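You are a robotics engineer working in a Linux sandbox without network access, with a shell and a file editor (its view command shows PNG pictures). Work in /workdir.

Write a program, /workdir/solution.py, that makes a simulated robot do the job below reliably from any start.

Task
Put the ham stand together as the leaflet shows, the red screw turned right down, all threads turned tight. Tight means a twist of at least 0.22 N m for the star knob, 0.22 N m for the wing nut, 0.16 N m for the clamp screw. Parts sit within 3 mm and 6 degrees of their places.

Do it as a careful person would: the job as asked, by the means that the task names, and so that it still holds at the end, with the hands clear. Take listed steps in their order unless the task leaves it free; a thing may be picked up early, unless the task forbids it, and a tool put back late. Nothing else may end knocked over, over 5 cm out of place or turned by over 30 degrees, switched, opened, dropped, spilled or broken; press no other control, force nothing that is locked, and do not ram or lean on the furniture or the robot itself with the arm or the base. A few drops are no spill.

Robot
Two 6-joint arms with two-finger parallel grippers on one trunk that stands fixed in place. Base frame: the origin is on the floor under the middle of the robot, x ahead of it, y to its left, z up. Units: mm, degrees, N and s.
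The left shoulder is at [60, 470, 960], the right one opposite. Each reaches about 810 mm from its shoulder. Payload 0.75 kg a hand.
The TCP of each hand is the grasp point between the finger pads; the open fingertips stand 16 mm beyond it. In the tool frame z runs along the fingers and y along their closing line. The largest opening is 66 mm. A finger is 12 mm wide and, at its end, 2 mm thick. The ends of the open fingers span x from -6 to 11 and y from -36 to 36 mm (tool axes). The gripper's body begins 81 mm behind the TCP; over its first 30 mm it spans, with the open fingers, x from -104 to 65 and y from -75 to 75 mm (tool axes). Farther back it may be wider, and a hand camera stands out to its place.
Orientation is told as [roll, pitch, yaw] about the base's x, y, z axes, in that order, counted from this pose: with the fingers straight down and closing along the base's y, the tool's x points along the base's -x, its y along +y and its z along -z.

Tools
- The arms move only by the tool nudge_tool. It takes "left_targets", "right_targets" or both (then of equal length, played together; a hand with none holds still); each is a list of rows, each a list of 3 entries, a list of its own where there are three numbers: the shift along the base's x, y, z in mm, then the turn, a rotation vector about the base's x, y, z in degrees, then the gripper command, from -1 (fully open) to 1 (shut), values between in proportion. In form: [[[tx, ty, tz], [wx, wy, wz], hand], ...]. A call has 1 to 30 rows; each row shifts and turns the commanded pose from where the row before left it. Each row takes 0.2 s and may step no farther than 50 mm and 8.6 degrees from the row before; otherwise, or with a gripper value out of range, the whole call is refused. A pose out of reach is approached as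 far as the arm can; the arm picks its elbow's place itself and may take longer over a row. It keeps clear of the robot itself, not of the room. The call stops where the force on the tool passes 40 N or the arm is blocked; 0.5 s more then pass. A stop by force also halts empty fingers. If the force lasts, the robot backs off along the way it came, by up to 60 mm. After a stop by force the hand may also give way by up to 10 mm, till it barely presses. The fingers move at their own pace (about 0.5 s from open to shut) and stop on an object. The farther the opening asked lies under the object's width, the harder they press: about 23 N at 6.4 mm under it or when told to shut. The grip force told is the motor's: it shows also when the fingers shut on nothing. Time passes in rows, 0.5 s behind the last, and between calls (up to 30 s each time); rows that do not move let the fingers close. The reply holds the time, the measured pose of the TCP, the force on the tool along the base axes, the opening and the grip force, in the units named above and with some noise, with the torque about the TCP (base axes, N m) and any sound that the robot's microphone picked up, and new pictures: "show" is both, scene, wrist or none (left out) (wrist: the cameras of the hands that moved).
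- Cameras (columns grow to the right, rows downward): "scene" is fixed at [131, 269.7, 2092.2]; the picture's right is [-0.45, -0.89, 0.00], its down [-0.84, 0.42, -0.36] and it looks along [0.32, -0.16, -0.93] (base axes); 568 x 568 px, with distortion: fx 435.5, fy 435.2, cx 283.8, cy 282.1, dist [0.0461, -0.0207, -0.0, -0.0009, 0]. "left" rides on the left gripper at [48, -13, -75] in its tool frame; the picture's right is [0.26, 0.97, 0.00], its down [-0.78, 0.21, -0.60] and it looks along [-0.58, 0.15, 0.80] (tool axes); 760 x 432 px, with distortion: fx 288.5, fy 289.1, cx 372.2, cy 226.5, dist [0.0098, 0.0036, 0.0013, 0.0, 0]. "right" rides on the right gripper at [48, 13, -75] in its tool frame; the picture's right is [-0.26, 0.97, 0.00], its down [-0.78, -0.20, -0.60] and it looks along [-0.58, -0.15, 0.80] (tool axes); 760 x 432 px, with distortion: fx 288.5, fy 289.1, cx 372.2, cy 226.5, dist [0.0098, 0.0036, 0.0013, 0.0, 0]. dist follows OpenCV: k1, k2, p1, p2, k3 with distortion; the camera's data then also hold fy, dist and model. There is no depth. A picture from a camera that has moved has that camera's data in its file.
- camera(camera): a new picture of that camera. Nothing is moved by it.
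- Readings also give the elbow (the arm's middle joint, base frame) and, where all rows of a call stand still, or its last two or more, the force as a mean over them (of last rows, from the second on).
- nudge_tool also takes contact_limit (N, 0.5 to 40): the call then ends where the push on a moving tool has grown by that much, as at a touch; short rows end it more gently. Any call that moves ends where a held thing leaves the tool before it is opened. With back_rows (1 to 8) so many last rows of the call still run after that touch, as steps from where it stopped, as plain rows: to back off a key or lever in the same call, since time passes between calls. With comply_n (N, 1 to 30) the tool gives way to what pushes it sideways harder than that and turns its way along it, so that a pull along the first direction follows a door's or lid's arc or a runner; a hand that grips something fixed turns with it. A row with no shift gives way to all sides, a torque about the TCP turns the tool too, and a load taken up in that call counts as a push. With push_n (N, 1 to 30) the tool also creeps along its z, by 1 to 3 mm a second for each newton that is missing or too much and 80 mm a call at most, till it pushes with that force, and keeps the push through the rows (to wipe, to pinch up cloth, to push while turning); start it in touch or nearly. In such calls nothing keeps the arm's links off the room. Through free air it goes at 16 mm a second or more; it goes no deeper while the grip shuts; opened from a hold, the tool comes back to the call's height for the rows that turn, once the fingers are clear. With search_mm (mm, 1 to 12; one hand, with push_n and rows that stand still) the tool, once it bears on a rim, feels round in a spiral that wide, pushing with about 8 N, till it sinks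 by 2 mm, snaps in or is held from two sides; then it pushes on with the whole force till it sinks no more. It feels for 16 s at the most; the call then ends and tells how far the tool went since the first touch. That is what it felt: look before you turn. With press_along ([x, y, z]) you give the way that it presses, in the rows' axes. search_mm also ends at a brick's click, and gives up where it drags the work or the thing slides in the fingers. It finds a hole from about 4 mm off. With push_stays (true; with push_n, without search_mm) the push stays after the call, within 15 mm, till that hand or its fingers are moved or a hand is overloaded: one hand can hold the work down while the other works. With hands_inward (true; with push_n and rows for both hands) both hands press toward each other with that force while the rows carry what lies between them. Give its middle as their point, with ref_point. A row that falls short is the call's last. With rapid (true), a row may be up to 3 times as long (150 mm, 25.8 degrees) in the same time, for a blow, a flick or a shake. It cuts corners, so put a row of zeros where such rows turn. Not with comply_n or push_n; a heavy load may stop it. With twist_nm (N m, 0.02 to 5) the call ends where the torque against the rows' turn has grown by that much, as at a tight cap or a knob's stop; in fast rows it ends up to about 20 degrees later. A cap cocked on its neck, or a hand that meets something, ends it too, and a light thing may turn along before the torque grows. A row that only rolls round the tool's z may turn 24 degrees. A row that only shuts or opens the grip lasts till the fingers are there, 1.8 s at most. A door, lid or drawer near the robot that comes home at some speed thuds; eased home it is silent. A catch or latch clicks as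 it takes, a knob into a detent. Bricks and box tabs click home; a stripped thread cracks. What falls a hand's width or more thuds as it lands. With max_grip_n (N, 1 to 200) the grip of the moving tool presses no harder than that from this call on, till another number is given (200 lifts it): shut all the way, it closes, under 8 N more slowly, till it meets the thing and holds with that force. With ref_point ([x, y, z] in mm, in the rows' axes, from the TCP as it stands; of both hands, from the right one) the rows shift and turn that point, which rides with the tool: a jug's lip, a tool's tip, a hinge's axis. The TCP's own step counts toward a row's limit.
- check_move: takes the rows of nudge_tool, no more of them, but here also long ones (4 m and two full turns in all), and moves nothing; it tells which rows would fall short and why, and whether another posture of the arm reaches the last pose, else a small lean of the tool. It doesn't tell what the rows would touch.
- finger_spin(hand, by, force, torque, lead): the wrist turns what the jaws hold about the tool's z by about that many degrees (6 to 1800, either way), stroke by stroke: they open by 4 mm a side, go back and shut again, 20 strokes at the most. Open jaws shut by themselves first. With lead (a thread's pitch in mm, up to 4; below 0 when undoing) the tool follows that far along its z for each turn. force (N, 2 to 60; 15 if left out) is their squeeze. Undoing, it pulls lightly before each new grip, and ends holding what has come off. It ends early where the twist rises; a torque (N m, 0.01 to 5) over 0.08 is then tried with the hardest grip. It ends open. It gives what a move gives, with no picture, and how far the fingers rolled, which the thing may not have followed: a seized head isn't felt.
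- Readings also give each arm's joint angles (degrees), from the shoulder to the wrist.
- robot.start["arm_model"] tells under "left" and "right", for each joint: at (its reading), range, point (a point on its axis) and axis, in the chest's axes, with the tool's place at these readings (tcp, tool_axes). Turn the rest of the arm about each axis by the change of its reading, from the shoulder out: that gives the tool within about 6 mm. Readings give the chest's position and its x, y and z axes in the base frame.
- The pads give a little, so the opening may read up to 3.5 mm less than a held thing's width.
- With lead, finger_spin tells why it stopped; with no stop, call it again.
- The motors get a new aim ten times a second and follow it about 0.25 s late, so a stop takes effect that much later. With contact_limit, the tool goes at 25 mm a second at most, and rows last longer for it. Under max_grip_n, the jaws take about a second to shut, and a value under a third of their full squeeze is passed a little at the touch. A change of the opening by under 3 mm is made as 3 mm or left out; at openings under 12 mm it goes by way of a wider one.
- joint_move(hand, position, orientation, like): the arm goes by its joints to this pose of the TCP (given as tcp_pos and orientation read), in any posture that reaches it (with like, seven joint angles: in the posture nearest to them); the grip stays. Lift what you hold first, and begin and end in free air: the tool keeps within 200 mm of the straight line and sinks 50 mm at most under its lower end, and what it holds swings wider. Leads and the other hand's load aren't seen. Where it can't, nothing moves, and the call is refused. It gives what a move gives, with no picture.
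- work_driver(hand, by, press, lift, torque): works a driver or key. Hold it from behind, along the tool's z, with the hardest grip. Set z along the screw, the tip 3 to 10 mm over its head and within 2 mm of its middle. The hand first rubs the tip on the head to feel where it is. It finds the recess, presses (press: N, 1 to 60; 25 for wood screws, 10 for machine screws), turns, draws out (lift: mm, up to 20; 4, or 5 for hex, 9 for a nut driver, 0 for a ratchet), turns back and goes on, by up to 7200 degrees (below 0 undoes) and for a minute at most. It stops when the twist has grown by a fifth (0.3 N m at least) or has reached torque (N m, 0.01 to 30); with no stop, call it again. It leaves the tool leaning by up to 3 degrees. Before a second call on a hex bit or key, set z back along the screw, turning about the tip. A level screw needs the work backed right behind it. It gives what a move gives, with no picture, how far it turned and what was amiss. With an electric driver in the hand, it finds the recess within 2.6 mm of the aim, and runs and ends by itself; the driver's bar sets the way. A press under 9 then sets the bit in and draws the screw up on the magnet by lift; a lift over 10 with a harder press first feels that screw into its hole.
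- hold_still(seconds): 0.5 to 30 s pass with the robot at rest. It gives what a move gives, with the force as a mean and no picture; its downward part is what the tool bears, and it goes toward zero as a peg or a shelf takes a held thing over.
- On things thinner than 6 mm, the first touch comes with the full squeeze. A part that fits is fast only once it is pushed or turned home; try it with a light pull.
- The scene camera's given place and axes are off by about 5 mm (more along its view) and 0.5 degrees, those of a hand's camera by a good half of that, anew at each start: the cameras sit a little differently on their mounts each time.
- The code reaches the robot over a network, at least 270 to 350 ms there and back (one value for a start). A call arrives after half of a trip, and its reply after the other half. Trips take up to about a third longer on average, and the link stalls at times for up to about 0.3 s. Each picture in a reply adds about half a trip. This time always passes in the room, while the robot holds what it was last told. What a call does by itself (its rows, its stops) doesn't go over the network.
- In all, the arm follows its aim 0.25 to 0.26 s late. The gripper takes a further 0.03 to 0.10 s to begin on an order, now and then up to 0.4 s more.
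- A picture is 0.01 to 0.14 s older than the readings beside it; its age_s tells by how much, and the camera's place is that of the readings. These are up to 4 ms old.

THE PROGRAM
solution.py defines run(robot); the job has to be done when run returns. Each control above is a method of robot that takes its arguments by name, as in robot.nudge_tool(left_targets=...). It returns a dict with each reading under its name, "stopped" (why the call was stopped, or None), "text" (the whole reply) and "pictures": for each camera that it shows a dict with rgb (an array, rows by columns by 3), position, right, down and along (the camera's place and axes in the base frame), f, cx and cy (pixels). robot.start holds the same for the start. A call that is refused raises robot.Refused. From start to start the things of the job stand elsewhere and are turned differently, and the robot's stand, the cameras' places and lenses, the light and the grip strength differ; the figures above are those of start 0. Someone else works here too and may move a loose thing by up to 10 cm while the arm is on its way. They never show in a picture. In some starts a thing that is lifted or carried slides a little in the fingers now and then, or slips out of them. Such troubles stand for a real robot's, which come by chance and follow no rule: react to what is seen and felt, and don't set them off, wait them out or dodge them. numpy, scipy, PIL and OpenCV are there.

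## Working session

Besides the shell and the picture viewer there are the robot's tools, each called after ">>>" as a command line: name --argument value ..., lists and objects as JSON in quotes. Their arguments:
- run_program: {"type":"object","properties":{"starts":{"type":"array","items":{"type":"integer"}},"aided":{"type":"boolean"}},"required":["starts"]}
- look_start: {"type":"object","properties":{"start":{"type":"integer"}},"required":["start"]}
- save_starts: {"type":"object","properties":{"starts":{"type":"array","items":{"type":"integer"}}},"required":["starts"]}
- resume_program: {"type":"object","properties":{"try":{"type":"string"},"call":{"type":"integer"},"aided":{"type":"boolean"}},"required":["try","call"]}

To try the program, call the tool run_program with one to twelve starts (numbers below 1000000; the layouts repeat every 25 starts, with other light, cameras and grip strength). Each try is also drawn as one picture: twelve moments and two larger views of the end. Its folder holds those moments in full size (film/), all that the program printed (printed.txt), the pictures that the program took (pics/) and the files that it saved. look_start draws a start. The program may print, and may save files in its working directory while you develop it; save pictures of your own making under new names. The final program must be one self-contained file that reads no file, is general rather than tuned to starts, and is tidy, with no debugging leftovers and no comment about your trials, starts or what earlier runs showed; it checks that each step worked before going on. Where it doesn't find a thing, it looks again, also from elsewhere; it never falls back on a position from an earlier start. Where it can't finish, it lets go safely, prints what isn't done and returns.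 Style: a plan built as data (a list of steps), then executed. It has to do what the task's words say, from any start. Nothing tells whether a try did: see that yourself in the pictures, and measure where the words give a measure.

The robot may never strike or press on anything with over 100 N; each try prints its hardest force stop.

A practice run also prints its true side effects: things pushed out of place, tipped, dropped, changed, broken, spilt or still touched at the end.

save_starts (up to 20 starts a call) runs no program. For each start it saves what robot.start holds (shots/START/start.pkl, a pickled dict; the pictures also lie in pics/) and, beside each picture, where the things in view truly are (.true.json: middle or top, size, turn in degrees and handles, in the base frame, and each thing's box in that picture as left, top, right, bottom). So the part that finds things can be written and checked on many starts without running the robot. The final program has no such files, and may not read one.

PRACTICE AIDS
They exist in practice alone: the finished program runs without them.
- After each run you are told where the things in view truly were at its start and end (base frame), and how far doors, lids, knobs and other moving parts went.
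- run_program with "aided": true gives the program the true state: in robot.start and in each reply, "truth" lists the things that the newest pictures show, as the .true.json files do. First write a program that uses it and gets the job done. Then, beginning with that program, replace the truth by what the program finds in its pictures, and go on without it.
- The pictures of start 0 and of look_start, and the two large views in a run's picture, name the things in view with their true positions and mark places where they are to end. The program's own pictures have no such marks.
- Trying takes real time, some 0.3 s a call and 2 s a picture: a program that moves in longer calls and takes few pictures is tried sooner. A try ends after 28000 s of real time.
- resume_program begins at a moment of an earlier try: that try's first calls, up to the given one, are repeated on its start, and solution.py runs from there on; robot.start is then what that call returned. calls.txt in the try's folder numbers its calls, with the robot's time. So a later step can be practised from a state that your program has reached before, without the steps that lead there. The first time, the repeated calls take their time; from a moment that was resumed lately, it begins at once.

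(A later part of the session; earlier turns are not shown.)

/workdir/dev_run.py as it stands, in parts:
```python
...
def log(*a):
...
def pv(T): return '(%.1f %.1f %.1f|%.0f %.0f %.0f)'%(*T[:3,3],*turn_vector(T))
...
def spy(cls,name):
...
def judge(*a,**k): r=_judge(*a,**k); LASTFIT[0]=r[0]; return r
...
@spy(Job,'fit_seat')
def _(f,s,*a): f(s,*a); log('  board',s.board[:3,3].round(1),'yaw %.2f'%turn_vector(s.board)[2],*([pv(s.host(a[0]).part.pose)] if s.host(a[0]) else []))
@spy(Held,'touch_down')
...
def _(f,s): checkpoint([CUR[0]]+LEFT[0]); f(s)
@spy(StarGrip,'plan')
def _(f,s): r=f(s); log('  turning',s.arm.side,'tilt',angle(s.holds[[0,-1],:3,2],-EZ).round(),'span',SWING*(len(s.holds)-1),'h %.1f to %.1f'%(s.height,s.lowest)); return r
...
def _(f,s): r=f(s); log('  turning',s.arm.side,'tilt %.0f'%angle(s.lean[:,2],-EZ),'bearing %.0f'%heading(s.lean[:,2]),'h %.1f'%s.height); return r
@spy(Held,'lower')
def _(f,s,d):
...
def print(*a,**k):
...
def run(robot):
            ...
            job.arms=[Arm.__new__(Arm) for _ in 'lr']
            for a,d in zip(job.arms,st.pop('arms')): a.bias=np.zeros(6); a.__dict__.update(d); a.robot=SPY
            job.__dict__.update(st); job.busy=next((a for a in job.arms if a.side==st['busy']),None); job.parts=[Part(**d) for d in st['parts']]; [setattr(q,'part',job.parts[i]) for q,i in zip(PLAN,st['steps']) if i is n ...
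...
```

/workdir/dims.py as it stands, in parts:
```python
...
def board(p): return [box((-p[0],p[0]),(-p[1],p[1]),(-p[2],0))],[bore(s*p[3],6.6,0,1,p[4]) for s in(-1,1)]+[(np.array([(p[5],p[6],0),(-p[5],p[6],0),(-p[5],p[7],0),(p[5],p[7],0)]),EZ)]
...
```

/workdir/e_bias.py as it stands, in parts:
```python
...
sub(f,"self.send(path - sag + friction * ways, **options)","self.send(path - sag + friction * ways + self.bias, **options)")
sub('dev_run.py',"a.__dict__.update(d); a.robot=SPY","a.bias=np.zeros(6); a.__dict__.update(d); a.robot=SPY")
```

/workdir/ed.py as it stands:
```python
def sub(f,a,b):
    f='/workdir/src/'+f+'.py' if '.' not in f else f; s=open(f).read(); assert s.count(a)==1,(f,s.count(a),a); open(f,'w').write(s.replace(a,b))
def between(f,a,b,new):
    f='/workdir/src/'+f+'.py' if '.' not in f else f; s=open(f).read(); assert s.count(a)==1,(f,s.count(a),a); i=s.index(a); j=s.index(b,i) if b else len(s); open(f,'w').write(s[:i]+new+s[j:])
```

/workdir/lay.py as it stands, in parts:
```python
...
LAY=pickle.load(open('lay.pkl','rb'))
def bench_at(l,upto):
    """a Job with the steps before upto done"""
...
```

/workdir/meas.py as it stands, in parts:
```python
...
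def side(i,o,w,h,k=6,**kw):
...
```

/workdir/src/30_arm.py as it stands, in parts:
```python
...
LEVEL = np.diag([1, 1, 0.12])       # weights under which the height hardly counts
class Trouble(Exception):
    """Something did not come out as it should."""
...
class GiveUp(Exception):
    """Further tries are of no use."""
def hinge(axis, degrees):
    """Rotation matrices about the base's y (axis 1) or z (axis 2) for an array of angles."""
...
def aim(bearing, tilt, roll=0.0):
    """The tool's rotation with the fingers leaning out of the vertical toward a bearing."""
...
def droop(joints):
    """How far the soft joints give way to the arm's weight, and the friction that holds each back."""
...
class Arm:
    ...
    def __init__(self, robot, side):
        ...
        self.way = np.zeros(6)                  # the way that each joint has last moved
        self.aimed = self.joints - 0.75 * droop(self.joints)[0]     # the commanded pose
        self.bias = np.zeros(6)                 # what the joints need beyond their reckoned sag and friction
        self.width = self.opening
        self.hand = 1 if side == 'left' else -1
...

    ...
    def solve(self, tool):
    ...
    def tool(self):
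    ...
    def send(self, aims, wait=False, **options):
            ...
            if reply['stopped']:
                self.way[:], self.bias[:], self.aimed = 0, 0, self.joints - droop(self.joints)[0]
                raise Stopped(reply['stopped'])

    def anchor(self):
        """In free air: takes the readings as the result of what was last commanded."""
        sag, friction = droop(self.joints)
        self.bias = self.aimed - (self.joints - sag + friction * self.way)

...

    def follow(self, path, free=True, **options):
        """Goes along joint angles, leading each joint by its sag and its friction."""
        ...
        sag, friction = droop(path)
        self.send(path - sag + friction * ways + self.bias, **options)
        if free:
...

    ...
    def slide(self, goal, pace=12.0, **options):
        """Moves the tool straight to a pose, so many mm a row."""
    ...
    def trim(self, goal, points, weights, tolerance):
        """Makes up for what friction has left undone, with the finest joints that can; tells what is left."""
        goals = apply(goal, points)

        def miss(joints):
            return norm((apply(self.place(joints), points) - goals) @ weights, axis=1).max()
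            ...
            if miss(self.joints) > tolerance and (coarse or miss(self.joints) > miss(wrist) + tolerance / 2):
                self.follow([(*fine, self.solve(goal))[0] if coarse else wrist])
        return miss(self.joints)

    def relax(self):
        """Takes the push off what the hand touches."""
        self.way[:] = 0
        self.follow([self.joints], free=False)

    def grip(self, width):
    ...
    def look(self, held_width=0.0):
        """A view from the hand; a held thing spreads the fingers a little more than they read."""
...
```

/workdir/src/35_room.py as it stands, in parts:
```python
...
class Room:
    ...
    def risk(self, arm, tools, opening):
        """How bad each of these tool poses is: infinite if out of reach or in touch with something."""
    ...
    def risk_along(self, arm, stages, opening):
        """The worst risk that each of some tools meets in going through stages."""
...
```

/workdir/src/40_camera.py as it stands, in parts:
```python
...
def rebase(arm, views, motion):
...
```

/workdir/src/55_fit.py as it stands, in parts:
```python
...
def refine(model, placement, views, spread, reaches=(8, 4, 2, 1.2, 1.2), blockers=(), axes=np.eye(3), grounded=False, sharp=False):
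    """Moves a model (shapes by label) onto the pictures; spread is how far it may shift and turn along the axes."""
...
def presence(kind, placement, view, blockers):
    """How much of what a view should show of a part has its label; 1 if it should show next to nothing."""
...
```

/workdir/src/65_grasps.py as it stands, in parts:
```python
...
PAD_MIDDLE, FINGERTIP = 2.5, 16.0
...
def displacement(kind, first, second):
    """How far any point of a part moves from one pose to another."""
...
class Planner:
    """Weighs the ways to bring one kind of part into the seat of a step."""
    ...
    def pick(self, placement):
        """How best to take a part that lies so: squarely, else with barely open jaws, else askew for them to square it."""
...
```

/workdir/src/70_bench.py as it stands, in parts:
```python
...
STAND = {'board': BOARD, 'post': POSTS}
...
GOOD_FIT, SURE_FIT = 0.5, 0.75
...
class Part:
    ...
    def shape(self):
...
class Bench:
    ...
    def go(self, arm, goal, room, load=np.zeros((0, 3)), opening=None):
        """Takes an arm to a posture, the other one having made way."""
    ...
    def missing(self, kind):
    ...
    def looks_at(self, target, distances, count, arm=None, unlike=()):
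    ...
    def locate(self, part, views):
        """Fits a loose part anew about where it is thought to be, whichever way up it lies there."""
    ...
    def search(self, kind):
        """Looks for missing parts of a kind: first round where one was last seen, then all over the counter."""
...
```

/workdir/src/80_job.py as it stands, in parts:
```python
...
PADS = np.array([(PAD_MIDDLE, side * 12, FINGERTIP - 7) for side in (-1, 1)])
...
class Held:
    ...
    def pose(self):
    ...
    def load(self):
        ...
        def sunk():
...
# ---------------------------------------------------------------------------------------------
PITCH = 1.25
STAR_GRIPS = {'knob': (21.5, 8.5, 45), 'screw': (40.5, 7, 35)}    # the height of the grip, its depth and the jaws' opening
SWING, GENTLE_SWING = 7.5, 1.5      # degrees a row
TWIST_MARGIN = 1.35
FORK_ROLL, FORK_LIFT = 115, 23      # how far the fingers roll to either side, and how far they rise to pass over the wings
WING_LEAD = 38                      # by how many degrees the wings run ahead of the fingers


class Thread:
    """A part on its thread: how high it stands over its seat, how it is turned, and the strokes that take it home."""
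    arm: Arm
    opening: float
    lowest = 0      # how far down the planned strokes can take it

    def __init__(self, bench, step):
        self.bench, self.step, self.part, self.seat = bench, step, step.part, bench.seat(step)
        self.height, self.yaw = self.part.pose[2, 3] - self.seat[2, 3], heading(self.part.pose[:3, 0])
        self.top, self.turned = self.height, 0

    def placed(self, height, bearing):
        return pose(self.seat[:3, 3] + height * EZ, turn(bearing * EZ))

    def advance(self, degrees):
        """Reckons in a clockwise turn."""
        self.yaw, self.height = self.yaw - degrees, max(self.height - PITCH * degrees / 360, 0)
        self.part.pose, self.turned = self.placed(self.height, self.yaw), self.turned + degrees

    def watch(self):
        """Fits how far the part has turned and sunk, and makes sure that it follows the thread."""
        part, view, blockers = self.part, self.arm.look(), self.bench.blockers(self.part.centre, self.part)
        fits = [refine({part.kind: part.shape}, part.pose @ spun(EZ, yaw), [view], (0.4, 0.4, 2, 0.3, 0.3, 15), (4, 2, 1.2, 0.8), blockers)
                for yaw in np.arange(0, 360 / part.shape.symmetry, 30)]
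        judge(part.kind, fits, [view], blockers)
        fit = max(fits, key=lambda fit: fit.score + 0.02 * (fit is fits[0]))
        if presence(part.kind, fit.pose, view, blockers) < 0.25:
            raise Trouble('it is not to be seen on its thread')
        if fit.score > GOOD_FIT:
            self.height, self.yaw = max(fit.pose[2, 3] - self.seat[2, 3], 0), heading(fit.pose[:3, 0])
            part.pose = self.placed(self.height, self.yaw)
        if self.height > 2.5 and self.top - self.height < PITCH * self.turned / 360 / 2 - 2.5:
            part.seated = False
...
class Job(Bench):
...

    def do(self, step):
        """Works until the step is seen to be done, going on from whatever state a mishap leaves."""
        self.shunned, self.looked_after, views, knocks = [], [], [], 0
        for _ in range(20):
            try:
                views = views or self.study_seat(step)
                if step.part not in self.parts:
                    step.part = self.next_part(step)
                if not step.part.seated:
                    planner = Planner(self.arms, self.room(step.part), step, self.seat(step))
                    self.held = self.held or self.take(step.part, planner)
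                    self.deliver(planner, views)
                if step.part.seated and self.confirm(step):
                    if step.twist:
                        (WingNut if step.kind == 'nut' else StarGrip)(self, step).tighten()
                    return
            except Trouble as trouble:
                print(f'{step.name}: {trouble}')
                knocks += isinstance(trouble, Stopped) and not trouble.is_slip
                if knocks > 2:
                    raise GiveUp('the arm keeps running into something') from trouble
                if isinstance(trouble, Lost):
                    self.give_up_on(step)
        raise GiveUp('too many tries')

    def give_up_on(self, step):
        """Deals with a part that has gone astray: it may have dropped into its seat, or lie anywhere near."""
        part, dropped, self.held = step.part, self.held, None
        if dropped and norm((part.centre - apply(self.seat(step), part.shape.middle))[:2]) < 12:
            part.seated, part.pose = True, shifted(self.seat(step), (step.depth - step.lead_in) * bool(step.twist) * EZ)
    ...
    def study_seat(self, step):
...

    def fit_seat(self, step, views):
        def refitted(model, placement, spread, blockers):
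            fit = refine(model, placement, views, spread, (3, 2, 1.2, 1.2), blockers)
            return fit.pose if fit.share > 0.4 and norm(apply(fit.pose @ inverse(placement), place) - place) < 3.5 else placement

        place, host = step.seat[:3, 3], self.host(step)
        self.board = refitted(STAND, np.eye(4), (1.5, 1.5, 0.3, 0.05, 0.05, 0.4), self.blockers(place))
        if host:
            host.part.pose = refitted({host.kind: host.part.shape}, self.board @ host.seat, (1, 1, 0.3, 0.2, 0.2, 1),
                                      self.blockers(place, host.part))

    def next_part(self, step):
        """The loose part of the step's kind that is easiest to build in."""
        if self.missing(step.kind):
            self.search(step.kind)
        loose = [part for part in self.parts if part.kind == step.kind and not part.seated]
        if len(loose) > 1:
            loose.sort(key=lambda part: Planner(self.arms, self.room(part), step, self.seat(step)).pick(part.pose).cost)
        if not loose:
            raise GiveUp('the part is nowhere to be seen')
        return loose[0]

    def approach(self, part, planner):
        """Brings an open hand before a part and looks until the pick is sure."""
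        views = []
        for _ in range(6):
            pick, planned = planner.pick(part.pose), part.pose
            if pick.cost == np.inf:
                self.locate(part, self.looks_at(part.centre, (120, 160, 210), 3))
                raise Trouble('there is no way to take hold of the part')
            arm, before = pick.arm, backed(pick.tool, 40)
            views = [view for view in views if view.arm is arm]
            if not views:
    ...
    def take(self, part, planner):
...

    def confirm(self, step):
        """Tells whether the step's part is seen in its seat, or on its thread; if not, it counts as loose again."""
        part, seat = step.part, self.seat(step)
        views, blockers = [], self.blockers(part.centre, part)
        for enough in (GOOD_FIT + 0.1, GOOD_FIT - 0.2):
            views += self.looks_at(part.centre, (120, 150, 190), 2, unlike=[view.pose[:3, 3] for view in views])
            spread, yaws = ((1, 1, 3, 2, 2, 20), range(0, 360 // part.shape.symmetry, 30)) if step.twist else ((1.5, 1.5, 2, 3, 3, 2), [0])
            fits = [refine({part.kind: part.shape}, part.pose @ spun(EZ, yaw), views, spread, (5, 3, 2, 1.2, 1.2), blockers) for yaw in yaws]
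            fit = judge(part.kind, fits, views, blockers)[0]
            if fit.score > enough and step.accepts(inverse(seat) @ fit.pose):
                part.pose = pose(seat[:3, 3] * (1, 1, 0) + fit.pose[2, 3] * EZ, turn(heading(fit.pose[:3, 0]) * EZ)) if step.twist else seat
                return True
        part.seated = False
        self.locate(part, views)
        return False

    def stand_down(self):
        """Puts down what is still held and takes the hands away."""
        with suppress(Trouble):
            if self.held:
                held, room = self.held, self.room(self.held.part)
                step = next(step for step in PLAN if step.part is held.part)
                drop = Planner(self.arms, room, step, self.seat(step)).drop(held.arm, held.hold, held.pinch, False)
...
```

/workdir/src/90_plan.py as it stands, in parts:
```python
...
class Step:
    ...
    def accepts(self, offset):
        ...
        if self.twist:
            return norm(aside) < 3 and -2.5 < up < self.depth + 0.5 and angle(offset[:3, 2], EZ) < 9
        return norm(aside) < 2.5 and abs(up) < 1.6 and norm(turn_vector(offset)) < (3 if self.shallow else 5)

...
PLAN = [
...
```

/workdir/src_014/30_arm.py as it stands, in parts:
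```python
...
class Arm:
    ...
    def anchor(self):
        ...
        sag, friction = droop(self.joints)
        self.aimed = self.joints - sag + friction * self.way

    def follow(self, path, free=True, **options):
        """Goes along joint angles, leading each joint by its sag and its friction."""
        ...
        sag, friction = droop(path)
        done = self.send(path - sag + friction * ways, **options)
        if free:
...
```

```bash
cd /workdir && cut -c1-420 runs/020_start8/log.txt | tail -32; python - <<'E'
import pickle
D=pickle.load(open('/workdir/runs/019_start8/rec.pkl','rb'))
print(set(k for l in D['log'] for k in l[3]))
for l in D['log']:
    t=l[3].get('text','')
    if any(w in t for w in('crack','thud','click','sound','heard')): print(l[0],[x for x in t.split('\n') if any(w in x for w in('crack','thud','click','sound','heard'))])
E
```

```text
[209 423] start q [ 35.62  51.61  17.21  -1.18 108.98   0.04] tcp [  43.7 -146.4  106.5] bias [-0.04  0.58 -3.17  0.08  1.79 -0.5 ]
[210 430] roll q [  35.5    52.24   14.85   -1.16  110.22 -114.86] tcp [  44.2 -147.4  112. ] bias [-0.04  0.58 -3.17  0.08  1.79 -0.5 ]
[211 436] roll q [ 35.62  50.06  16.99  -0.79 109.44 114.56] tcp [  40.7 -146.9  122.7] bias [-0.04  0.58 -3.17  0.08  1.79 -0.5 ]
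[212 443] roll q [  35.73   53.34   12.2    -1.54  112.05 -115.11] tcp [  42.3 -147.5  114.2] bias [-0.04  0.58 -3.17  0.08  1.79 -0.5 ]
[213 444] restate q [  35.76   52.46   13.94   -1.58  111.05 -115.18] tcp [  42.4 -147.3  114.3] bias [-0.04  0.58 -3.17  0.08  1.79 -0.5 ]
[213 444] clock: 444.1
left_tcp_pos: [154.2, 633.2, 1160.5]
left_orientation: [-0.1, 0.3, 60.1]
left_ft_force: [0.2, -0.4, -0.2]
left_wrist_torque: [0.01, 0.03, 0.01]
left_opening: 66.1
left_grasp_force: 0.0
left_joint angles: [-60.1, -28.4, 0.0, 97.3, 0.1, 111.5, 0.0]
left_elbow: [15.0, 391.9, 1252.0]
right_tcp_pos: [516.0, -148.0, 1015.8]
right_orientation: [-1.7, 2.4, 150.3]
right_ft_force: [-1.1, -1.3, 
[214 451] roll q [  35.78   50.97   19.29   -1.14  108.03 -115.2 ] tcp [  42.2 -145.4  102.5] bias [-0.17 -0.26  0.09  0.48 -0.28 -0.32]
[215 457] roll q [ 35.79  51.9   15.41  -1.27 109.82 114.13] tcp [  43.  -145.3  112.6] bias [-0.17 -0.26  0.09  0.48 -0.28 -0.32]
[216 464] roll q [  35.82   50.87   18.77   -1.35  108.34 -114.86] tcp [  42.2 -145.9  106. ] bias [-0.17 -0.26  0.09  0.48 -0.28 -0.32]
[217 468] jm roll q [ 35.81  51.13  16.16  -1.18 109.59 114.39] tcp [  41.9 -145.5  116.4] bias [-0.17 -0.26  0.09  0.48 -0.28 -0.32]
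[218 472] jm roll q [  35.8    52.06   15.46   -1.31  109.84 -114.51] tcp [  43.  -145.3  110.8] bias [-0.17 -0.26  0.09  0.48 -0.28 -0.32]
[219 474] slide q [  35.8    47.95   17.68   -0.98  110.78 -114.53] tcp [  33.3 -150.7  139.4] bias [-0.19  3.37 -6.3   0.11  3.44 -0.4 ]
[220 475] slide q [  35.84   44.83   30.     -1.03  102.07 -114.65] tcp [  37.9 -147.6  108. ] bias [-0.21 -0.01 -0.22  0.2   0.26 -0.13]
[221 478] slide q [  39.56   29.84   50.81   -1.28   96.51 -110.96] tcp [ -19.9 -149.4  138.1] bias [ 0.08 -0.38  0.43  0.27 -0.22  0.24]
[222 480] slide q [  31.7    18.03   69.69   -0.45   89.31 -118.34] tcp [ -21.5 -228.6  138. ] bias [ 0.11 -0.14  0.04 -0.22 -0.05 -0.1 ]
[223 483] slide q [  35.78   45.14   28.68   -1.14  102.81 -114.66] tcp [  38.8 -148.1  111.7] bias [-0.1  -0.26  0.99  0.3  -0.47  0.03]
[224 490] roll q [  35.79   45.22   28.97   -1.09  102.35 -114.73] tcp [  39.5 -147.2  109.5] bias [-0.1  -0.26  0.99  0.3  -0.47  0.03]
[225 496] roll q [ 35.87  44.44  29.96  -1.1  101.91 115.03] tcp [  38.1 -147.2  112. ] bias [-0.1  -0.26  0.99  0.3  -0.47  0.03]
[226 503] roll q [  35.55   45.36   30.66   -1.05  101.65 -114.61] tcp [  39.9 -149.6   99.5] bias [-0.1  -0.26  0.99  0.3  -0.47  0.03]
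[227 506] fast q [ 35.57  45.51  29.86  -0.96 102.08 114.25] tcp [  39.9 -149.   102.1] bias [-0.1  -0.26  0.99  0.3  -0.47  0.03]
[227 506] FAILED GiveUp('done')  ['run', 'do']
{'taken', 'left_opening', 'stopped in row 23 (right hand)', 'right_grasp_force', 'right_tcp_pos', 'stopped in row 8 (right hand)', 'right_orientation', 'right_wrist_torque', 'left_ft_force', 'stopped in row 25 (right hand)', 'clock', 'text', 'left_mean force', 'left_tcp_pos', 'left_joint angles', 'stopped in row 11 (right hand)', 'right_mean force', 'chest axes', 'left_grasp_force', "right joints allow a turn about the tool's z of", 'left_orientation', 'left_wrist_torque', 'stopped in row 4 (right hand)', 'right_ft_force', 'chest position', 'stopped in row 1 (right hand)', 'stopped', "left joints allow a turn about the tool's z of", 'stops so far', 'right_joint angles', 'right_opening', 'left_elbow', 'right_elbow'}
```

```bash
cd /workdir
grep -n "aim(" src/*.py | grep -v 99_ | cut -c1-170; grep -n "def rebase" -A14 src/40_camera.py; cat src/55_fit.py
```

```text
src/30_arm.py:96:def aim(bearing, tilt, roll=0.0):
src/30_arm.py:133:        self.parked = backward(pose([190, 0, 200], aim(0, 0))) + 60 * self.hand * np.eye(6)[0]
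src/60_routes.py:50:    rotation, mount = aim(bearing, tilt), arm.mount
src/65_grasps.py:305:        rotations = [aim(*how) @ hold[:3, :3].T for how in itertools.product(range(0, 360, 30), range(-60, 61, 15), (0, 45, 90, -45))]
src/70_bench.py:91:                arm.travel([backward(pose([290, 0, 235], aim(0, 15))) - arm.hand * bearing * np.eye(6)[0]])
src/70_bench.py:104:                rotation = aim(heading(target - arm.base[:3, 3]) + arm.hand * bearing, tilt + more)
src/80_job.py:252:        holds = np.array([[pose(height * EZ, aim(bearing, tilt)) @ pose((-PAD_MIDDLE, 0, depth - FINGERTIP)) for tilt in tilts]
src/80_job.py:291:            self.lean = aim(bearings, tilts)
215:def rebase(arm, views, motion):
216-    arm.base = motion @ arm.base
217-    for view in views:
218-        view.pose = motion @ view.pose


# ---------------------------------------------------------------------------------------------
# Finding things in pictures and fitting their outlines.
# ---------------------------------------------------------------------------------------------
def outline(shape, placement, view, blockers=()):
    """What a view should show of a shape's silhouette and rims: points, pixels, normals, lengths and which are rims."""
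    eye = apply(inverse(placement), view.pose[:3, 3])
    edges, rims = shape.edges, shape.rims
    edges = edges[(edges[:, 6:9] @ eye + edges[:, 9] > 0) != (edges[:, 10:13] @ eye + edges[:, 13] > 0)]
    rims = rims[np.sum(unit(eye - rims[:, :3]) * rims[:, 9:], 1) > 0.35]
    points, stretch = np.vstack([edges[:, :3], rims[:, :3]]), np.vstack([edges[:, 3:6], rims[:, 3:6]])
    is_rim = np.arange(len(points)) >= len(edges)
    out = unit(np.cross(points - eye, stretch))
    out *= np.sign(np.sum(out * np.vstack([edges[:, 6:9] + edges[:, 10:13], rims[:, 6:9]]), 1))[:, None]
    distance = norm(points - eye, axis=1)
    own = shape.hit(eye, unit(points + out * (distance * ~is_rim / view.focus[0])[:, None] - eye))
    points, ahead, beside = (apply(placement, points + step) for step in (0, stretch, out))
    shown = np.where(is_rim, own > distance - 1, own == np.inf) & view.shows(points)
    for other, place in blockers:
        back = inverse(place)
        origin, rays = apply(back, view.pose[:3, 3]), unit(points - view.pose[:3, 3]) @ back[:3, :3].T
        near = shown & (norm(other.middle - origin) ** 2 - (rays @ (other.middle - origin)) ** 2 < other.radius ** 2)
        if near.any():
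            shown[near] = other.hit(origin, rays[near]) > distance[near] - 2
    pixels, ahead, beside = view.project(np.array([points, ahead, beside])[:, shown])
    normals = unit((ahead - pixels)[:, ::-1] * (1, -1))
    normals *= np.sign(np.sum(normals * (beside - pixels), 1))[:, None]
    return points[shown], pixels, normals, norm(ahead - pixels, axis=1), is_rim[shown]


def misfits(model, placement, views, reach, blockers, sharp=False):
    """For each bit of outline: its point, the way out, how far out its border lies (mm), its trust, length and blur."""
    rows = [np.zeros((0, 10))]
    for view, (label, shape) in itertools.product(views, model.items()):
        others = [(other, placement) for other in model.values() if other is not shape]
        points, pixels, normals, length, is_rim = outline(shape, placement, view, [*blockers, *others])
        if len(points):
            local = view.local(points)
            pixel = local[:, 2] / view.focus[0]
            offset, trust = (view.edge if sharp else view.border)(label, pixels, normals, is_rim, np.maximum(reach / pixel, 2.5))
            out = np.c_[normals, -np.sum(normals * local[:, :2], 1) / local[:, 2]] @ view.pose[:3, :3].T
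            rows.append(np.c_[points, out, offset * pixel, trust, length * pixel, np.hypot(0.2, 0.5 * pixel)])
    return np.vstack(rows)


def sinkings(shape, placement):
    """Rows like those of misfits for the corners of a shape that lie under the ground."""
    corners = apply(placement, shape.corners)
    depth = ground().height(corners[:, None] + box((-3, 3), (-3, 3), (0,))).min(1) - corners[:, 2]
    under = depth > 0.2
    return np.array([np.r_[corner, EZ, min(down, 2), 1, 60 / under.sum(), 0.4]
                     for corner, down in zip(corners[under], depth[under])]).reshape(-1, 10)


@dataclass
class Fit:
    pose: np.ndarray
    share: float        # how much of the outline lies on a border in the pictures
    length: float       # mm of outline in sight
    overlap: float = 0  # how far the silhouette and the patch with its label are the same

    @property
    def score(self):
        return (self.share + 2 * self.overlap) / 3


def refine(model, placement, views, spread, reaches=(8, 4, 2, 1.2, 1.2), blockers=(), axes=np.eye(3), grounded=False, sharp=False):
    """Moves a model (shapes by label) onto the pictures; spread is how far it may shift and turn along the axes."""
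    start, shape = placement, next(iter(model.values()))
    prior = block_diag(axes, axes) @ np.diag(np.asarray(spread, float) ** -2) @ block_diag(axes, axes).T
    for reach in reaches:
        seen, centre = misfits(model, placement, views, reach, blockers, sharp), apply(placement, shape.middle)
        rows = np.vstack([seen, sinkings(shape, placement)]) if grounded else seen
        slope = np.c_[rows[:, 3:6], np.radians(np.cross(rows[:, :3] - centre, rows[:, 3:6]))]
        offset, trust, length, blur = rows[:, 6:].T
        gone = np.r_[centre - apply(start, shape.middle), turn_vector(placement[:3, :3] @ start[:3, :3].T)]
        step = np.zeros(6)
        for tolerance in (1.5, 0.7, 0.4, 0.3):
            scale = np.maximum(tolerance * reach, 1.5 * blur)
            weight = trust * length / 10 / blur ** 2 / (1 + ((offset - slope @ step) / scale) ** 2)
            step = np.linalg.solve(slope.T @ (slope * weight[:, None]) + prior, slope.T @ (weight * offset) - prior @ gone)
        placement = shifted(about(centre, step[3:]) @ placement, step[:3])
    fitting, worth = (row[:len(seen)] for row in (trust / (1 + ((offset - slope @ step) / (2.5 * blur)) ** 4), length / blur))
    return Fit(placement, fitting @ worth / (worth.sum() + 1e-9), length[:len(seen)].sum())


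def coverage(kind, placements, view, centre, blockers):
    """For poses of a part about a point: the areas in a view where it is and shows, is and fails to show, and shows besides."""
    shape, eye = PARTS[kind], view.pose[:3, 3]
    across = np.linalg.svd((centre - eye)[None])[2][1:]
    grid = centre + 1.3 * shape.radius * np.moveaxis(np.mgrid[-1:1:36j, -1:1:36j], 0, -1).reshape(-1, 2) @ across
    grid = grid[view.shows(grid) & (norm(grid - centre, axis=1) < 1.3 * shape.radius)]
    if not len(grid):
        return np.zeros((len(placements), 3))

    def depths(other, place):
        return other.hit(apply(inverse(place), eye), unit(grid - eye) @ place[:3, :3])

    own, *bare = (view.chance(label, view.project(grid)[None])[0] for label in (kind, 'nothing', 'board', 'leaflet'))
    hidden = np.min([depths(*blocker) for blocker in blockers] + [np.full(len(grid), 1e6)], axis=0)
    claimed = np.any([depths(other, place) < np.inf for other, place in blockers if other is shape], axis=0)
    covers = np.array([depths(shape, placement) < hidden + 2 for placement in placements])
    return np.c_[covers @ own, covers @ (0.4 * (1 - own) + 0.6 * sum(bare)), ~covers @ (own * ~claimed)]


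def judge(kind, fits, views, blockers, centre=None):
    """Some fits of one part, the best first."""
    centre = apply(fits[0].pose, PARTS[kind].middle) if centre is None else centre
    areas = sum(coverage(kind, [fit.pose for fit in fits], view, centre, blockers) for view in views)
    for fit, area in zip(fits, areas):
        fit.overlap = area[0] / (area.sum() + 5)
    return sorted(fits, key=lambda fit: -fit.score)


def presence(kind, placement, view, blockers):
    """How much of what a view should show of a part has its label; 1 if it should show next to nothing."""
    there, missing, _ = coverage(kind, [placement], view, apply(placement, PARTS[kind].middle), blockers)[0]
    return there / (there + missing) if there + missing > 12 else 1.0


def hulls(views):
    """For each kind of part the points over the counter that the views see as such, with their votes."""
    grid = np.hstack([np.mgrid[-140:290:5, -720:720:5, 3:90:6].reshape(3, -1),
                      np.mgrid[-80:80:5, -200:200:5, 93:230:6].reshape(3, -1)]).T.astype(np.float32)
    votes, sights = np.zeros((len(grid), len(PARTS)), np.float32), np.zeros(len(grid), np.uint8)
    for view in views:
        local = view.local(grid)
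        cells = np.nonzero((local[:, 2] > 20) & (norm(local, axis=1) < 750) & (abs(local[:, 0]) < 1.5 * local[:, 2]))[0]
        pixels = view.pixels(local[cells])
        clear = view.is_clear(pixels)
        cells, (column, row) = cells[clear], (pixels[clear] / 2).astype(int).T
        bare = sum(view.labels[label] / np.float32(255) for label in ('nothing', 'board', 'leaflet'))
        evidence = np.dstack([view.labels[kind] / np.float32(255) - 0.4 * bare - 0.05 for kind in PARTS])
        votes[cells] += evidence[row, column] * np.minimum(350 / local[cells, 2:], 1.5)
        sights[cells] += 1
    votes[sights < 2] = 0
    return {kind: (grid[own > 0.2], own[own > 0.2]) for kind, own in zip(PARTS, votes.T)}


def best_views(views, point, count):
    """The nearest views that show a point, from as many sides as may be."""
    views, chosen = [view for view in views if view.shows(point + box((-8, 8), (-8, 8), (0,))).sum() > 1], []
    while views and len(chosen) < count:
        def worth(view):
            sight = point - view.pose[:3, 3]
            return min([angle(sight, point - other.pose[:3, 3]) for other in chosen] + [35]) / norm(sight) ** 2
        chosen.append(max(views, key=worth))
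        views.remove(chosen[-1])
    return chosen


def identify(kind, centre, views, blockers):
    """The pose of a part whose bulk lies about a point, whichever way up it is."""
    shape, model, loose = PARTS[kind], {kind: PARTS[kind]}, (15, 15, 15, 25, 25, 25)
    views = best_views(views, centre, 6)
    if not views:
        return Fit(pose(centre), 0, 0)
    guesses = [pose(centre - rotation @ shape.bulk, rotation) for rotation in attitudes(kind, LIES[kind], 30)]
    guesses = [shifted(guess, -min(ground().clearance(guess[None], shape.corners)[0], 0) * EZ) for guess in guesses]
    fits = [refine(model, guess, views[:3], loose, (12, 8, 5, 3), blockers, grounded=True) for guess in guesses]
    fits = [refine(model, fit.pose, views, loose, (5, 3, 2, 1.2, 1.2), blockers, grounded=True)
            for fit in judge(kind, fits, views, blockers, centre)[:5]]
    return judge(kind, fits, views, blockers)[0]


def likeliest(shape, points, votes):
    """The middle of the strongest cluster of votes."""
    centre = max(points[np.argsort(-votes)[:200]], key=lambda point: votes ** 2 @ (norm(points - point, axis=1) < 12))
    for reach in (1.5, 1.2, 1.0):
        near = norm(points - centre, axis=1) < reach * shape.radius
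        centre = np.average(points[near], axis=0, weights=votes[near] ** 3 + 1e-9)
    return centre


def find_leaflet(views):
    """The pose of the leaflet's stand behind the board."""
    views = sorted(views, key=lambda view: -view.labels['leaflet'].sum(dtype=int))[:8]
    fits = [refine({'leaflet': LEAFLET}, pose((260, y, 0)), views, (40, 60, 0.1, 0.01, 0.01, 10), (50, 30, 16, 8, 4))
            for y in (-190, -120)]
    return max(fits, key=lambda fit: fit.share).pose
```

```bash
cd /workdir && cat > e_thr.py <<'E'
from ed import *
f='src/30_arm.py'
# back to the plain anchor
sub(f,'''     # the commanded pose
        self.bias = np.zeros(6)                 # what the joints need beyond their reckoned sag and friction
''','\n')
sub(f,'''                self.way[:], self.bias[:], self.aimed = 0, 0, self.joints - droop(self.joints)[0]
''','''                self.way[:] = 0
                self.anchor()
''')
between(f,"        self.bias = self.aimed - (","    def follow(","        self.aimed = self.joints - sag + friction * self.way\n\n")
sub(f," + friction * ways + self.bias,"," + friction * ways,")
sub(f,'''        goals = apply(goal, points)

        def miss''','''        goals, resisted = apply(goal, points), np.zeros(3)

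        def miss''')
sub(f,'''                self.follow([(*fine, self.solve(goal))[0] if coarse else wrist])
''','''                self.follow([(*fine, self.solve(goal))[0] if coarse else wrist])
                resisted += np.mean(goals - apply(self.tool, points), axis=0) * (coarse and not fine)
            if norm(resisted) > 13:
                break
''')
sub('dev_run.py',"a.bias=np.zeros(6); ","")
f='src/80_job.py'
between(f,"PITCH = 1.25\n","# ---------------------------------------------------------------------------------------------\n# Carrying out a step.",'''PITCH = 1.25
GRIPS = {'nut': (8, 4, 26), 'knob': (21.5, 8.5, 45), 'screw': (40.5, 7, 35)}    # the grip's height, its depth and the jaws' opening
SWING, GENTLE_SWING = 7.5, 1.25     # degrees a row
TWIST_MARGIN = 1.25
ROLL_FRICTION = 0.09                # N m


def crossings(costs, swerves, longest):
    """The cheapest ways of growing length along a ring of rows, with these costs for a change of column: their costs and cells."""
    totals = [costs]
    for _ in range(longest):
        totals.append(costs + np.roll((totals[-1][:, None] + swerves).min(-1), 1, 0))
        cells = [np.unravel_index(totals[-1].argmin(), costs.shape)]
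        for total in totals[-2::-1]:
            row, column = cells[-1]
            cells.append((row - 1, (total[row - 1] + swerves[column]).argmin()))
        yield totals[-1].min(), np.transpose(cells)


class Thread:
    """A part on its thread. A leaning hand swings round the axis in strokes: clockwise shut, and back open."""
    leans = box(range(-60, 61, 4), (0,), (0,))[:, :2]   # how the hand may tilt about the jaws' line, and how that line may slant
    weights = LEVEL     # how much it matters to begin a stroke in the right place
    lift = 0            # how far the hand draws back between strokes
    give = 0            # how far the fingertips may be held up by what lies under the part
    first = 0           # where on its swing the hand begins the next stroke

    def __init__(self, bench, step):
        self.bench, self.step, self.part, self.seat = bench, step, step.part, bench.seat(step)
        self.height, self.yaw = self.part.pose[2, 3] - self.seat[2, 3], heading(self.part.pose[:3, 0])
        self.opening, self.arm, self.holds = GRIPS[step.kind][2], None, None
        self.lowest, self.at, self.in_doubt = 0, 0, False

    def placed(self, height, bearing=0):
        return pose(self.seat[:3, 3] + height * EZ, turn(bearing * EZ))

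    @property
    def tools(self):
        return self.placed(self.height) @ self.holds

    def holds_at(self, bearings, leans):
        """The tool's poses in the part's frame."""
        (height, depth, _), rotations = GRIPS[self.part.kind], hinge(2, bearings) @ hinge(0, leans[..., 1]) @ aim(0, leans[..., 0])
        holds = np.tile(np.eye(4), rotations.shape[:-2] + (1, 1))
        holds[..., :3, :3], holds[..., :3, 3] = rotations, height * EZ + rotations @ (-PAD_MIDDLE, 0, depth - FINGERTIP)
        return holds

    def span_cost(self, span):
        return 600 / span + (55 / span) ** 6 if span <= 180 else np.inf

    def options(self):
        """Ways to swing round the part till it is as low as planned: their cost, the arm and the holds."""
        room, holds = self.bench.room(self.part), self.holds_at(np.arange(0, 360, SWING)[:, None], self.leans)
        low, high = (self.placed(up + self.give) @ holds.reshape(-1, 4, 4) for up in (self.lowest, self.height))
        changes = abs(self.leans[:, None] - self.leans)
        swerves = np.where(changes.max(-1) > 5, np.inf, changes.sum(-1) / 40)
        for arm in self.bench.arms:
            risks = room.risk_along(arm, [low, high, backed(high, max(self.lift, 25))], self.opening).reshape(holds.shape[:2])
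            for cost, (rows, columns) in crossings((risks / 6) ** 2 + np.sum((self.leans / (150, 22)) ** 2, -1), swerves, 26):
                leans = cv2.blur(self.leans[columns], (1, 3), borderType=cv2.BORDER_REPLICATE)
                yield cost + self.span_cost(SWING * (len(rows) - 1)), arm, self.holds_at(SWING * rows, leans)

    def plan(self):
        """Chooses how to turn it: all the way down, or only part of the way if that leaves more room."""
        for self.lowest in [0] + [height for height in (4, 8, 12) if height < self.height - 2 and not self.lift]:
            cost, self.arm, self.holds = min(self.options(), key=lambda option: option[0])
            if cost < 9:
                return
        if cost == np.inf:
            raise Trouble('there is no room to turn it')

    def watch(self):
        """Fits how far the part has turned and sunk."""
        part, view, blockers = self.part, self.arm.look(), self.bench.blockers(self.part.centre, self.part)
        fits = [refine({part.kind: part.shape}, part.pose @ spun(EZ, yaw), [view], (0.4, 0.4, 2, 0.3, 0.3, 15), (4, 2, 1.2, 0.8), blockers)
                for yaw in np.arange(0, 360 / part.shape.symmetry, 30)]
        judge(part.kind, fits, [view], blockers)
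        fit = max(fits, key=lambda fit: fit.score + 0.03 * (fit is fits[0]))
        if presence(part.kind, fit.pose, view, blockers) < 0.25:
            raise Trouble('it is not to be seen on its thread')
        if fit.score > GOOD_FIT:
            self.height, self.yaw = max((self.height + fit.pose[2, 3] - self.seat[2, 3]) / 2, 0), heading(fit.pose[:3, 0])
            part.pose = self.placed(self.height, self.yaw)

    def swing_back(self):
        """Opens the hand and takes it to where the next stroke begins."""
        way = np.linspace(self.at, self.first, abs(self.first - self.at) + 1).astype(int)
        rising = [backed(self.tools[self.at], back) for back in range(11, self.lift, 11) if self.arm.width == 0]
        self.arm.width, self.at = self.opening, self.first
        self.arm.follow(self.arm.solve(np.array([*rising, *backed(self.tools[way], self.lift)])), wait=True)

    def close_in(self):
        """Brings the open fingers round the part; tells whether they got there."""
        return self.arm.trim(self.tools[self.at], PADS, self.weights, 1.1) < 4

    def twist(self, gently):
        """Grips and turns; tells whether the part has stood the whole twist."""
        arm, tools = self.arm, self.tools[self.at:]
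        path = arm.solve(shifted(tools, -np.outer(np.minimum(np.arange(len(tools)) * SWING * PITCH / 360, self.height), EZ)))
        if gently:
            path = np.linspace(path[:-1], path[1:], round(SWING / GENTLE_SWING), endpoint=False, axis=1).reshape(-1, 6)[:30]
        try:
            arm.follow(path[1:], free=False, wait=True, twist_nm=TWIST_MARGIN * self.step.twist)
        except Stopped as stop:
            if stop.is_twist or stop.is_slip:
                return stop.is_twist
            raise
        return -arm.torque @ arm.tool[:3, 2] > self.step.twist + ROLL_FRICTION

    def stroke(self, gently):
        """Turns the part by one swing of the hand; tells whether it has stood the whole twist."""
        arm = self.arm
        self.in_doubt, arm.width = not self.close_in(), 0
        stood = not self.in_doubt and self.twist(gently)
        turned = 90 + wrap(heading(self.tools[self.at, :3, 1]) - heading(arm.tool[:3, 1]) - 90)
        self.yaw, self.height = self.yaw - turned, max(self.height - PITCH * turned / 360, 0)
        self.part.pose = self.placed(self.height, self.yaw)
        self.at = int(np.clip(self.at + round(turned / SWING), 0, len(self.holds) - 1))
        self.swing_back()
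        return stood

    def work(self):
        """Strokes as far down as planned; tells whether the part has stood the twist twice running, the second time slowly."""
        stood = 0
        for count in range(1, int(2.5 * 360 * (self.height + 3) / PITCH / SWING / len(self.holds)) + 6):
            stood = (stood + 1) * self.stroke(gently=stood > 0)
            if stood == 2 or self.height < self.lowest:
                return stood == 2
            if count % 4 == 0 or self.in_doubt:
                self.watch()
        raise Trouble('it does not come tight')

    def tighten(self):
        tight = False
        while not tight:
            self.plan()
            self.at = self.first
            start = backed(self.tools[self.at], self.lift)
            self.bench.go(self.arm, self.arm.solve(backed(start, max(25 - self.lift, 0))), self.bench.room(), opening=self.opening)
            try:
                self.arm.slide(start, 8)
                tight = self.work()
            finally:
                self.bench.withdraw(self.arm, self.opening, max(25 - self.lift, 0))


class WingNut(Thread):
    """The fingers pinch the hub between the wings, slip on against them when it gets hard, and pass over them on the way back."""
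    leans = box(range(-45, 46, 5), range(-25, 26, 5), (0,))[:, :2]
    weights = np.diag([1, 1, 0.6])
    lift = 34
    give = 4

    def span_cost(self, span):
        """Only a swing of over half a turn meets the wings however they stand."""
        return 0 if span > 190 else 8 + (190 - span) / 8 if span > 100 else np.inf

    @property
    def first(self):
        leads = (heading(self.holds[:, :3, 1].T) - self.yaw) % 180
        return np.argmax((leads > 50) & (leads < np.clip(242 - SWING * len(leads), 112, 132)))

    def close_in(self):
        if self.at != self.first:
            self.swing_back()
        self.arm.slide(self.tools[self.at], 8, free=False)
        if self.arm.tool[2, 3] > self.tools[self.at, 2, 3] + 11:
            return False
        self.arm.anchor()
        return super().close_in()


''')
between(f,"    def do(self, step):","    def give_up_on(",'''    def do(self, step):
        """Works until the step is seen to be done, going on from whatever state a mishap leaves."""
        self.shunned, self.looked_after, views, knocks, tight = [], [], [], 0, False
        for _ in range(20):
            try:
                views = views or self.study_seat(step)
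                if step.part not in self.parts:
                    step.part = self.next_part(step)
                if not step.part.seated:
                    planner, tight = Planner(self.arms, self.room(step.part), step, self.seat(step)), False
                    self.held = self.held or self.take(step.part, planner)
                    self.deliver(planner, views)
                if step.part.seated and self.confirm(step):
                    if not step.twist or tight and step.part.pose[2, 3] < self.seat(step)[2, 3] + 2:
                        return
                    (WingNut if step.kind == 'nut' else Thread)(self, step).tighten()
                    tight = True
            except Trouble as trouble:
                print(f'{step.name}: {trouble}')
                knocks += isinstance(trouble, Stopped) and not trouble.is_slip
                if knocks > 2:
                    raise GiveUp('the arm keeps running into something') from trouble
                if isinstance(trouble, Lost):
                    self.give_up_on(step)
                if isinstance(trouble, Stopped) and not self.held:
                    views = []
        raise GiveUp('too many tries')

''')
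between(f,"    def fit_seat(self, step, views):","    def approach(",'''    def fit_seat(self, step, views):
        """Fits the board, and the part that has the step's hole; if the mat has slid, the world's frame goes with it."""
        place, host = step.seat[:3, 3], self.host(step)
        near, far = (refine(STAND, np.eye(4), views, (spread, spread, 0.3, 0.05, 0.05, spread / 4), reaches, self.blockers(place))
                     for spread, reaches in ((1.5, (3, 2, 1.2, 1.2)), (6, (12, 8, 5, 3, 2, 1.2, 1.2))))
        fit = far if far.share > near.share + 0.08 else near
        self.board = fit.pose if fit.share > 0.4 else np.eye(4)
        if norm(apply(self.board, place) - place) > 3:
            for arm in self.arms:
                rebase(arm, [view for view in views if view.arm is arm], inverse(self.board))
            self.board = np.eye(4)
        if host:
            due = self.board @ host.seat
            fit = refine({host.kind: host.part.shape}, due, views, (1, 1, 0.3, 0.2, 0.2, 1), (3, 2, 1.2, 1.2), self.blockers(place, host.part))
            host.part.pose = fit.pose if fit.share > 0.4 and displacement(host.kind, due, fit.pose) < 4 else due

    def next_part(self, step):
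        """The loose part of the step's kind that is in its seat already, or else the easiest to build in."""
        if self.missing(step.kind):
            self.search(step.kind)
        loose = [part for part in self.parts if part.kind == step.kind and not part.seated]
        for part in loose:
            if step.accepts(inverse(self.seat(step)) @ part.pose):
                part.seated = True
                return part
        if len(loose) > 1:
            loose.sort(key=lambda part: Planner(self.arms, self.room(part), step, self.seat(step)).pick(part.pose).cost)
        if not loose:
            raise GiveUp('the part is nowhere to be seen')
        return loose[0]

''')
between(f,"    def confirm(self, step):","    def stand_down(",'''    def confirm(self, step):
        """Tells whether the step's part is seen in its seat, or on its thread; if not, it counts as loose again."""
        part, views, expected = step.part, [], inverse(self.seat(step)) @ step.part.pose
        spread, yaws = ((1, 1, 3, 2, 2, 20), range(0, 360 // part.shape.symmetry, 30)) if step.twist else ((1.5, 1.5, 2, 3, 3, 2), [0])
        for enough in (GOOD_FIT + 0.1, GOOD_FIT - 0.2):
            views += self.looks_at(part.centre, (120, 150, 190), 2, unlike=[view.pose[:3, 3] for view in views])
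            self.fit_seat(step, views)
            seat, blockers = self.seat(step), self.blockers(part.centre, part)
            fits = [refine({part.kind: part.shape}, seat @ expected @ spun(EZ, yaw), views, spread, (5, 3, 2, 1.2, 1.2), blockers) for yaw in yaws]
            fit = judge(part.kind, fits, views, blockers)[0]
            if fit.score > enough and step.accepts(inverse(seat) @ fit.pose):
                part.pose = fit.pose
                break
        else:
            part.seated = False
            self.locate(part, views)
        part.seated = step.accepts(inverse(seat) @ part.pose)
        if part.seated:
            part.pose = pose(seat[:3, 3] * (1, 1, 0) + part.pose[2, 3] * EZ, turn(heading(part.pose[:3, 0]) * EZ)) if step.twist else seat
        return part.seated

''')
sub('src/90_plan.py',"            return norm(aside) < 3 and -2.5 < up < self.depth + 0.5 and angle(offset[:3, 2], EZ) < 9\n",
"""            has_bitten = up < self.depth - self.lead_in - 1.5
            return norm(aside) < 4 and -4 < up < self.depth + 0.5 and angle(offset[:3, 2], EZ) < (25 if has_bitten else 9)
""")
f='dev_run.py'
between(f,"@spy(StarGrip,'plan')","@spy(Held,'lower')",'''@spy(Thread,'plan')
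def _(f,s): f(s); log('  turning',s.arm.side,'tilt',angle(s.holds[::4,:3,2],-EZ).round(),'slant',(90-angle(s.holds[::4,:3,1],EZ)).round(),'elbow',s.arm.solve(s.tools)[::4,2].round(),'span',SWING*(len(s.holds)-1),'h %.1f to %.1f'%(s.height,s.lowest))
@spy(Thread,'twist')
def _(f,s,gently):
    T=s.arm.tool; r=f(s,gently); x=SPY.log[-1][3]; a=s.arm; M=a.torque@-a.tool[:3,2]; p=lambda T:(apply(T,(PAD_MIDDLE,0,FINGERTIP-GRIPS[s.part.kind][1]))-s.seat[:3,3]-(s.height+GRIPS[s.part.kind][0])*EZ).round(1)
    if r or gently or M>.17 or x['stopped'] or s.part.kind=='nut': log('  stroke','slow'*gently,s.at,'by %.0f'%(90+wrap(heading(T[:3,1])-heading(a.tool[:3,1])-90)),r,'open',a.opening,'M %.2f'%M,'F',a.force,p(T),p(a.tool),(x['stopped'] or '')[8:50])
    return r
@spy(Thread,'stroke')
def _(f,s,gently):
    r=f(s,gently)
    if s.in_doubt: log('  blocked')
    return r
''')
sub(f,"def _(f,s,*a): f(s,*a); log('  board',s.board[:3,3].round(1),","def _(f,s,*a): b=s.arms[0].base; f(s,*a); log('  board',s.board[:3,3].round(1),'REBASED '+pv(s.arms[0].base@inverse(b)) if b is not s.arms[0].base else '',")
E
python e_thr.py && cat > tthr.py <<'E'
from lay import *
for l in (range(25) if sys.argv[1]=='all' else eval('[%s]'%sys.argv[1])):
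    out=[]; t=time.time()
    for k,hs in ((1,[7.5]),(2,[7.5]),(15,[6.5]),(16,[6.5]),(17,[20.5])):
        if len(sys.argv)>2 and str(k) not in sys.argv[2].split(','): continue
        b=bench_at(l,k+1); st=PLAN[k]; st.part.pose=shifted(st.seat,hs[0]*EZ); T=(WingNut if k<3 else Thread)(b,st)
        try:
            s=''
            while T.height>0:
                T.plan(); tl=angle(T.holds[:,:3,2],-EZ); sl=abs(90-angle(T.holds[:,:3,1],EZ))
                s+=' %s t%.0f-%.0f s%.0f/%.0f/%.0f e%.0f:%d(%.0f)>%d'%(T.arm.side[0],tl.min(),tl.max(),sl[0],sl.max(),sl[-1],T.arm.solve(T.tools)[:,2].min(),SWING*(len(T.holds)-1),b.room(st.part).risk(T.arm,T.placed(T.lowest+T.give)@T.holds,T.opening).max(),T.lowest); T.height=T.lowest
            out.append(s)
        except Trouble as e: out.append('NONE')
    print(l,LAY[l]['W'][:2].astype(int),' |'.join(out),'%.0fs'%(time.time()-t),flush=True)
E
OPENBLAS_NUM_THREADS=1 python tthr.py 0,1,2,4,7,10,13,19,21,22 1,2 2>&1 | tail -26
```

```text
0 [523   0]  r t14-20 s0/15/0 e37:195(3)>0 | r t5-5 s0/0/0 e51:195(1)>0 1s
1 [473   0]  r t5-10 s5/5/0 e43:195(2)>0 | r t0-0 s0/0/0 e66:195(1)>0 1s
2 [423 100]  r t10-16 s0/10/0 e39:195(2)>0 | r t5-5 s0/0/0 e49:195(1)>0 1s
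4 [423 -50]  r t0-0 s0/0/0 e70:195(1)>0 | r t0-0 s0/0/0 e91:195(1)>0 2s
7 [573  50]  r t35-41 s8/8/8 e27:105(6)>0 | r t13-20 s0/13/0 e39:195(3)>0 1s
10 [473 100]  r t15-21 s0/15/0 e35:195(3)>0 | r t5-10 s5/5/0 e44:195(1)>0 1s
13 [523 -50]  r t8-16 s5/10/0 e42:195(2)>0 | r t0-0 s0/0/0 e63:195(1)>0 1s
19 [373 200]  l t0-5 s0/0/0 e43:195(1)>0 | l t0-0 s0/0/0 e66:195(1)>0 2s
21 [523   0]  r t13-20 s5/15/0 e39:195(3)>0 | r t5-5 s0/0/0 e53:195(1)>0 1s
22 [523  50]  r t20-30 s0/20/0 e35:195(4)>0 | r t5-10 s5/5/0 e43:195(1)>0 1s
```

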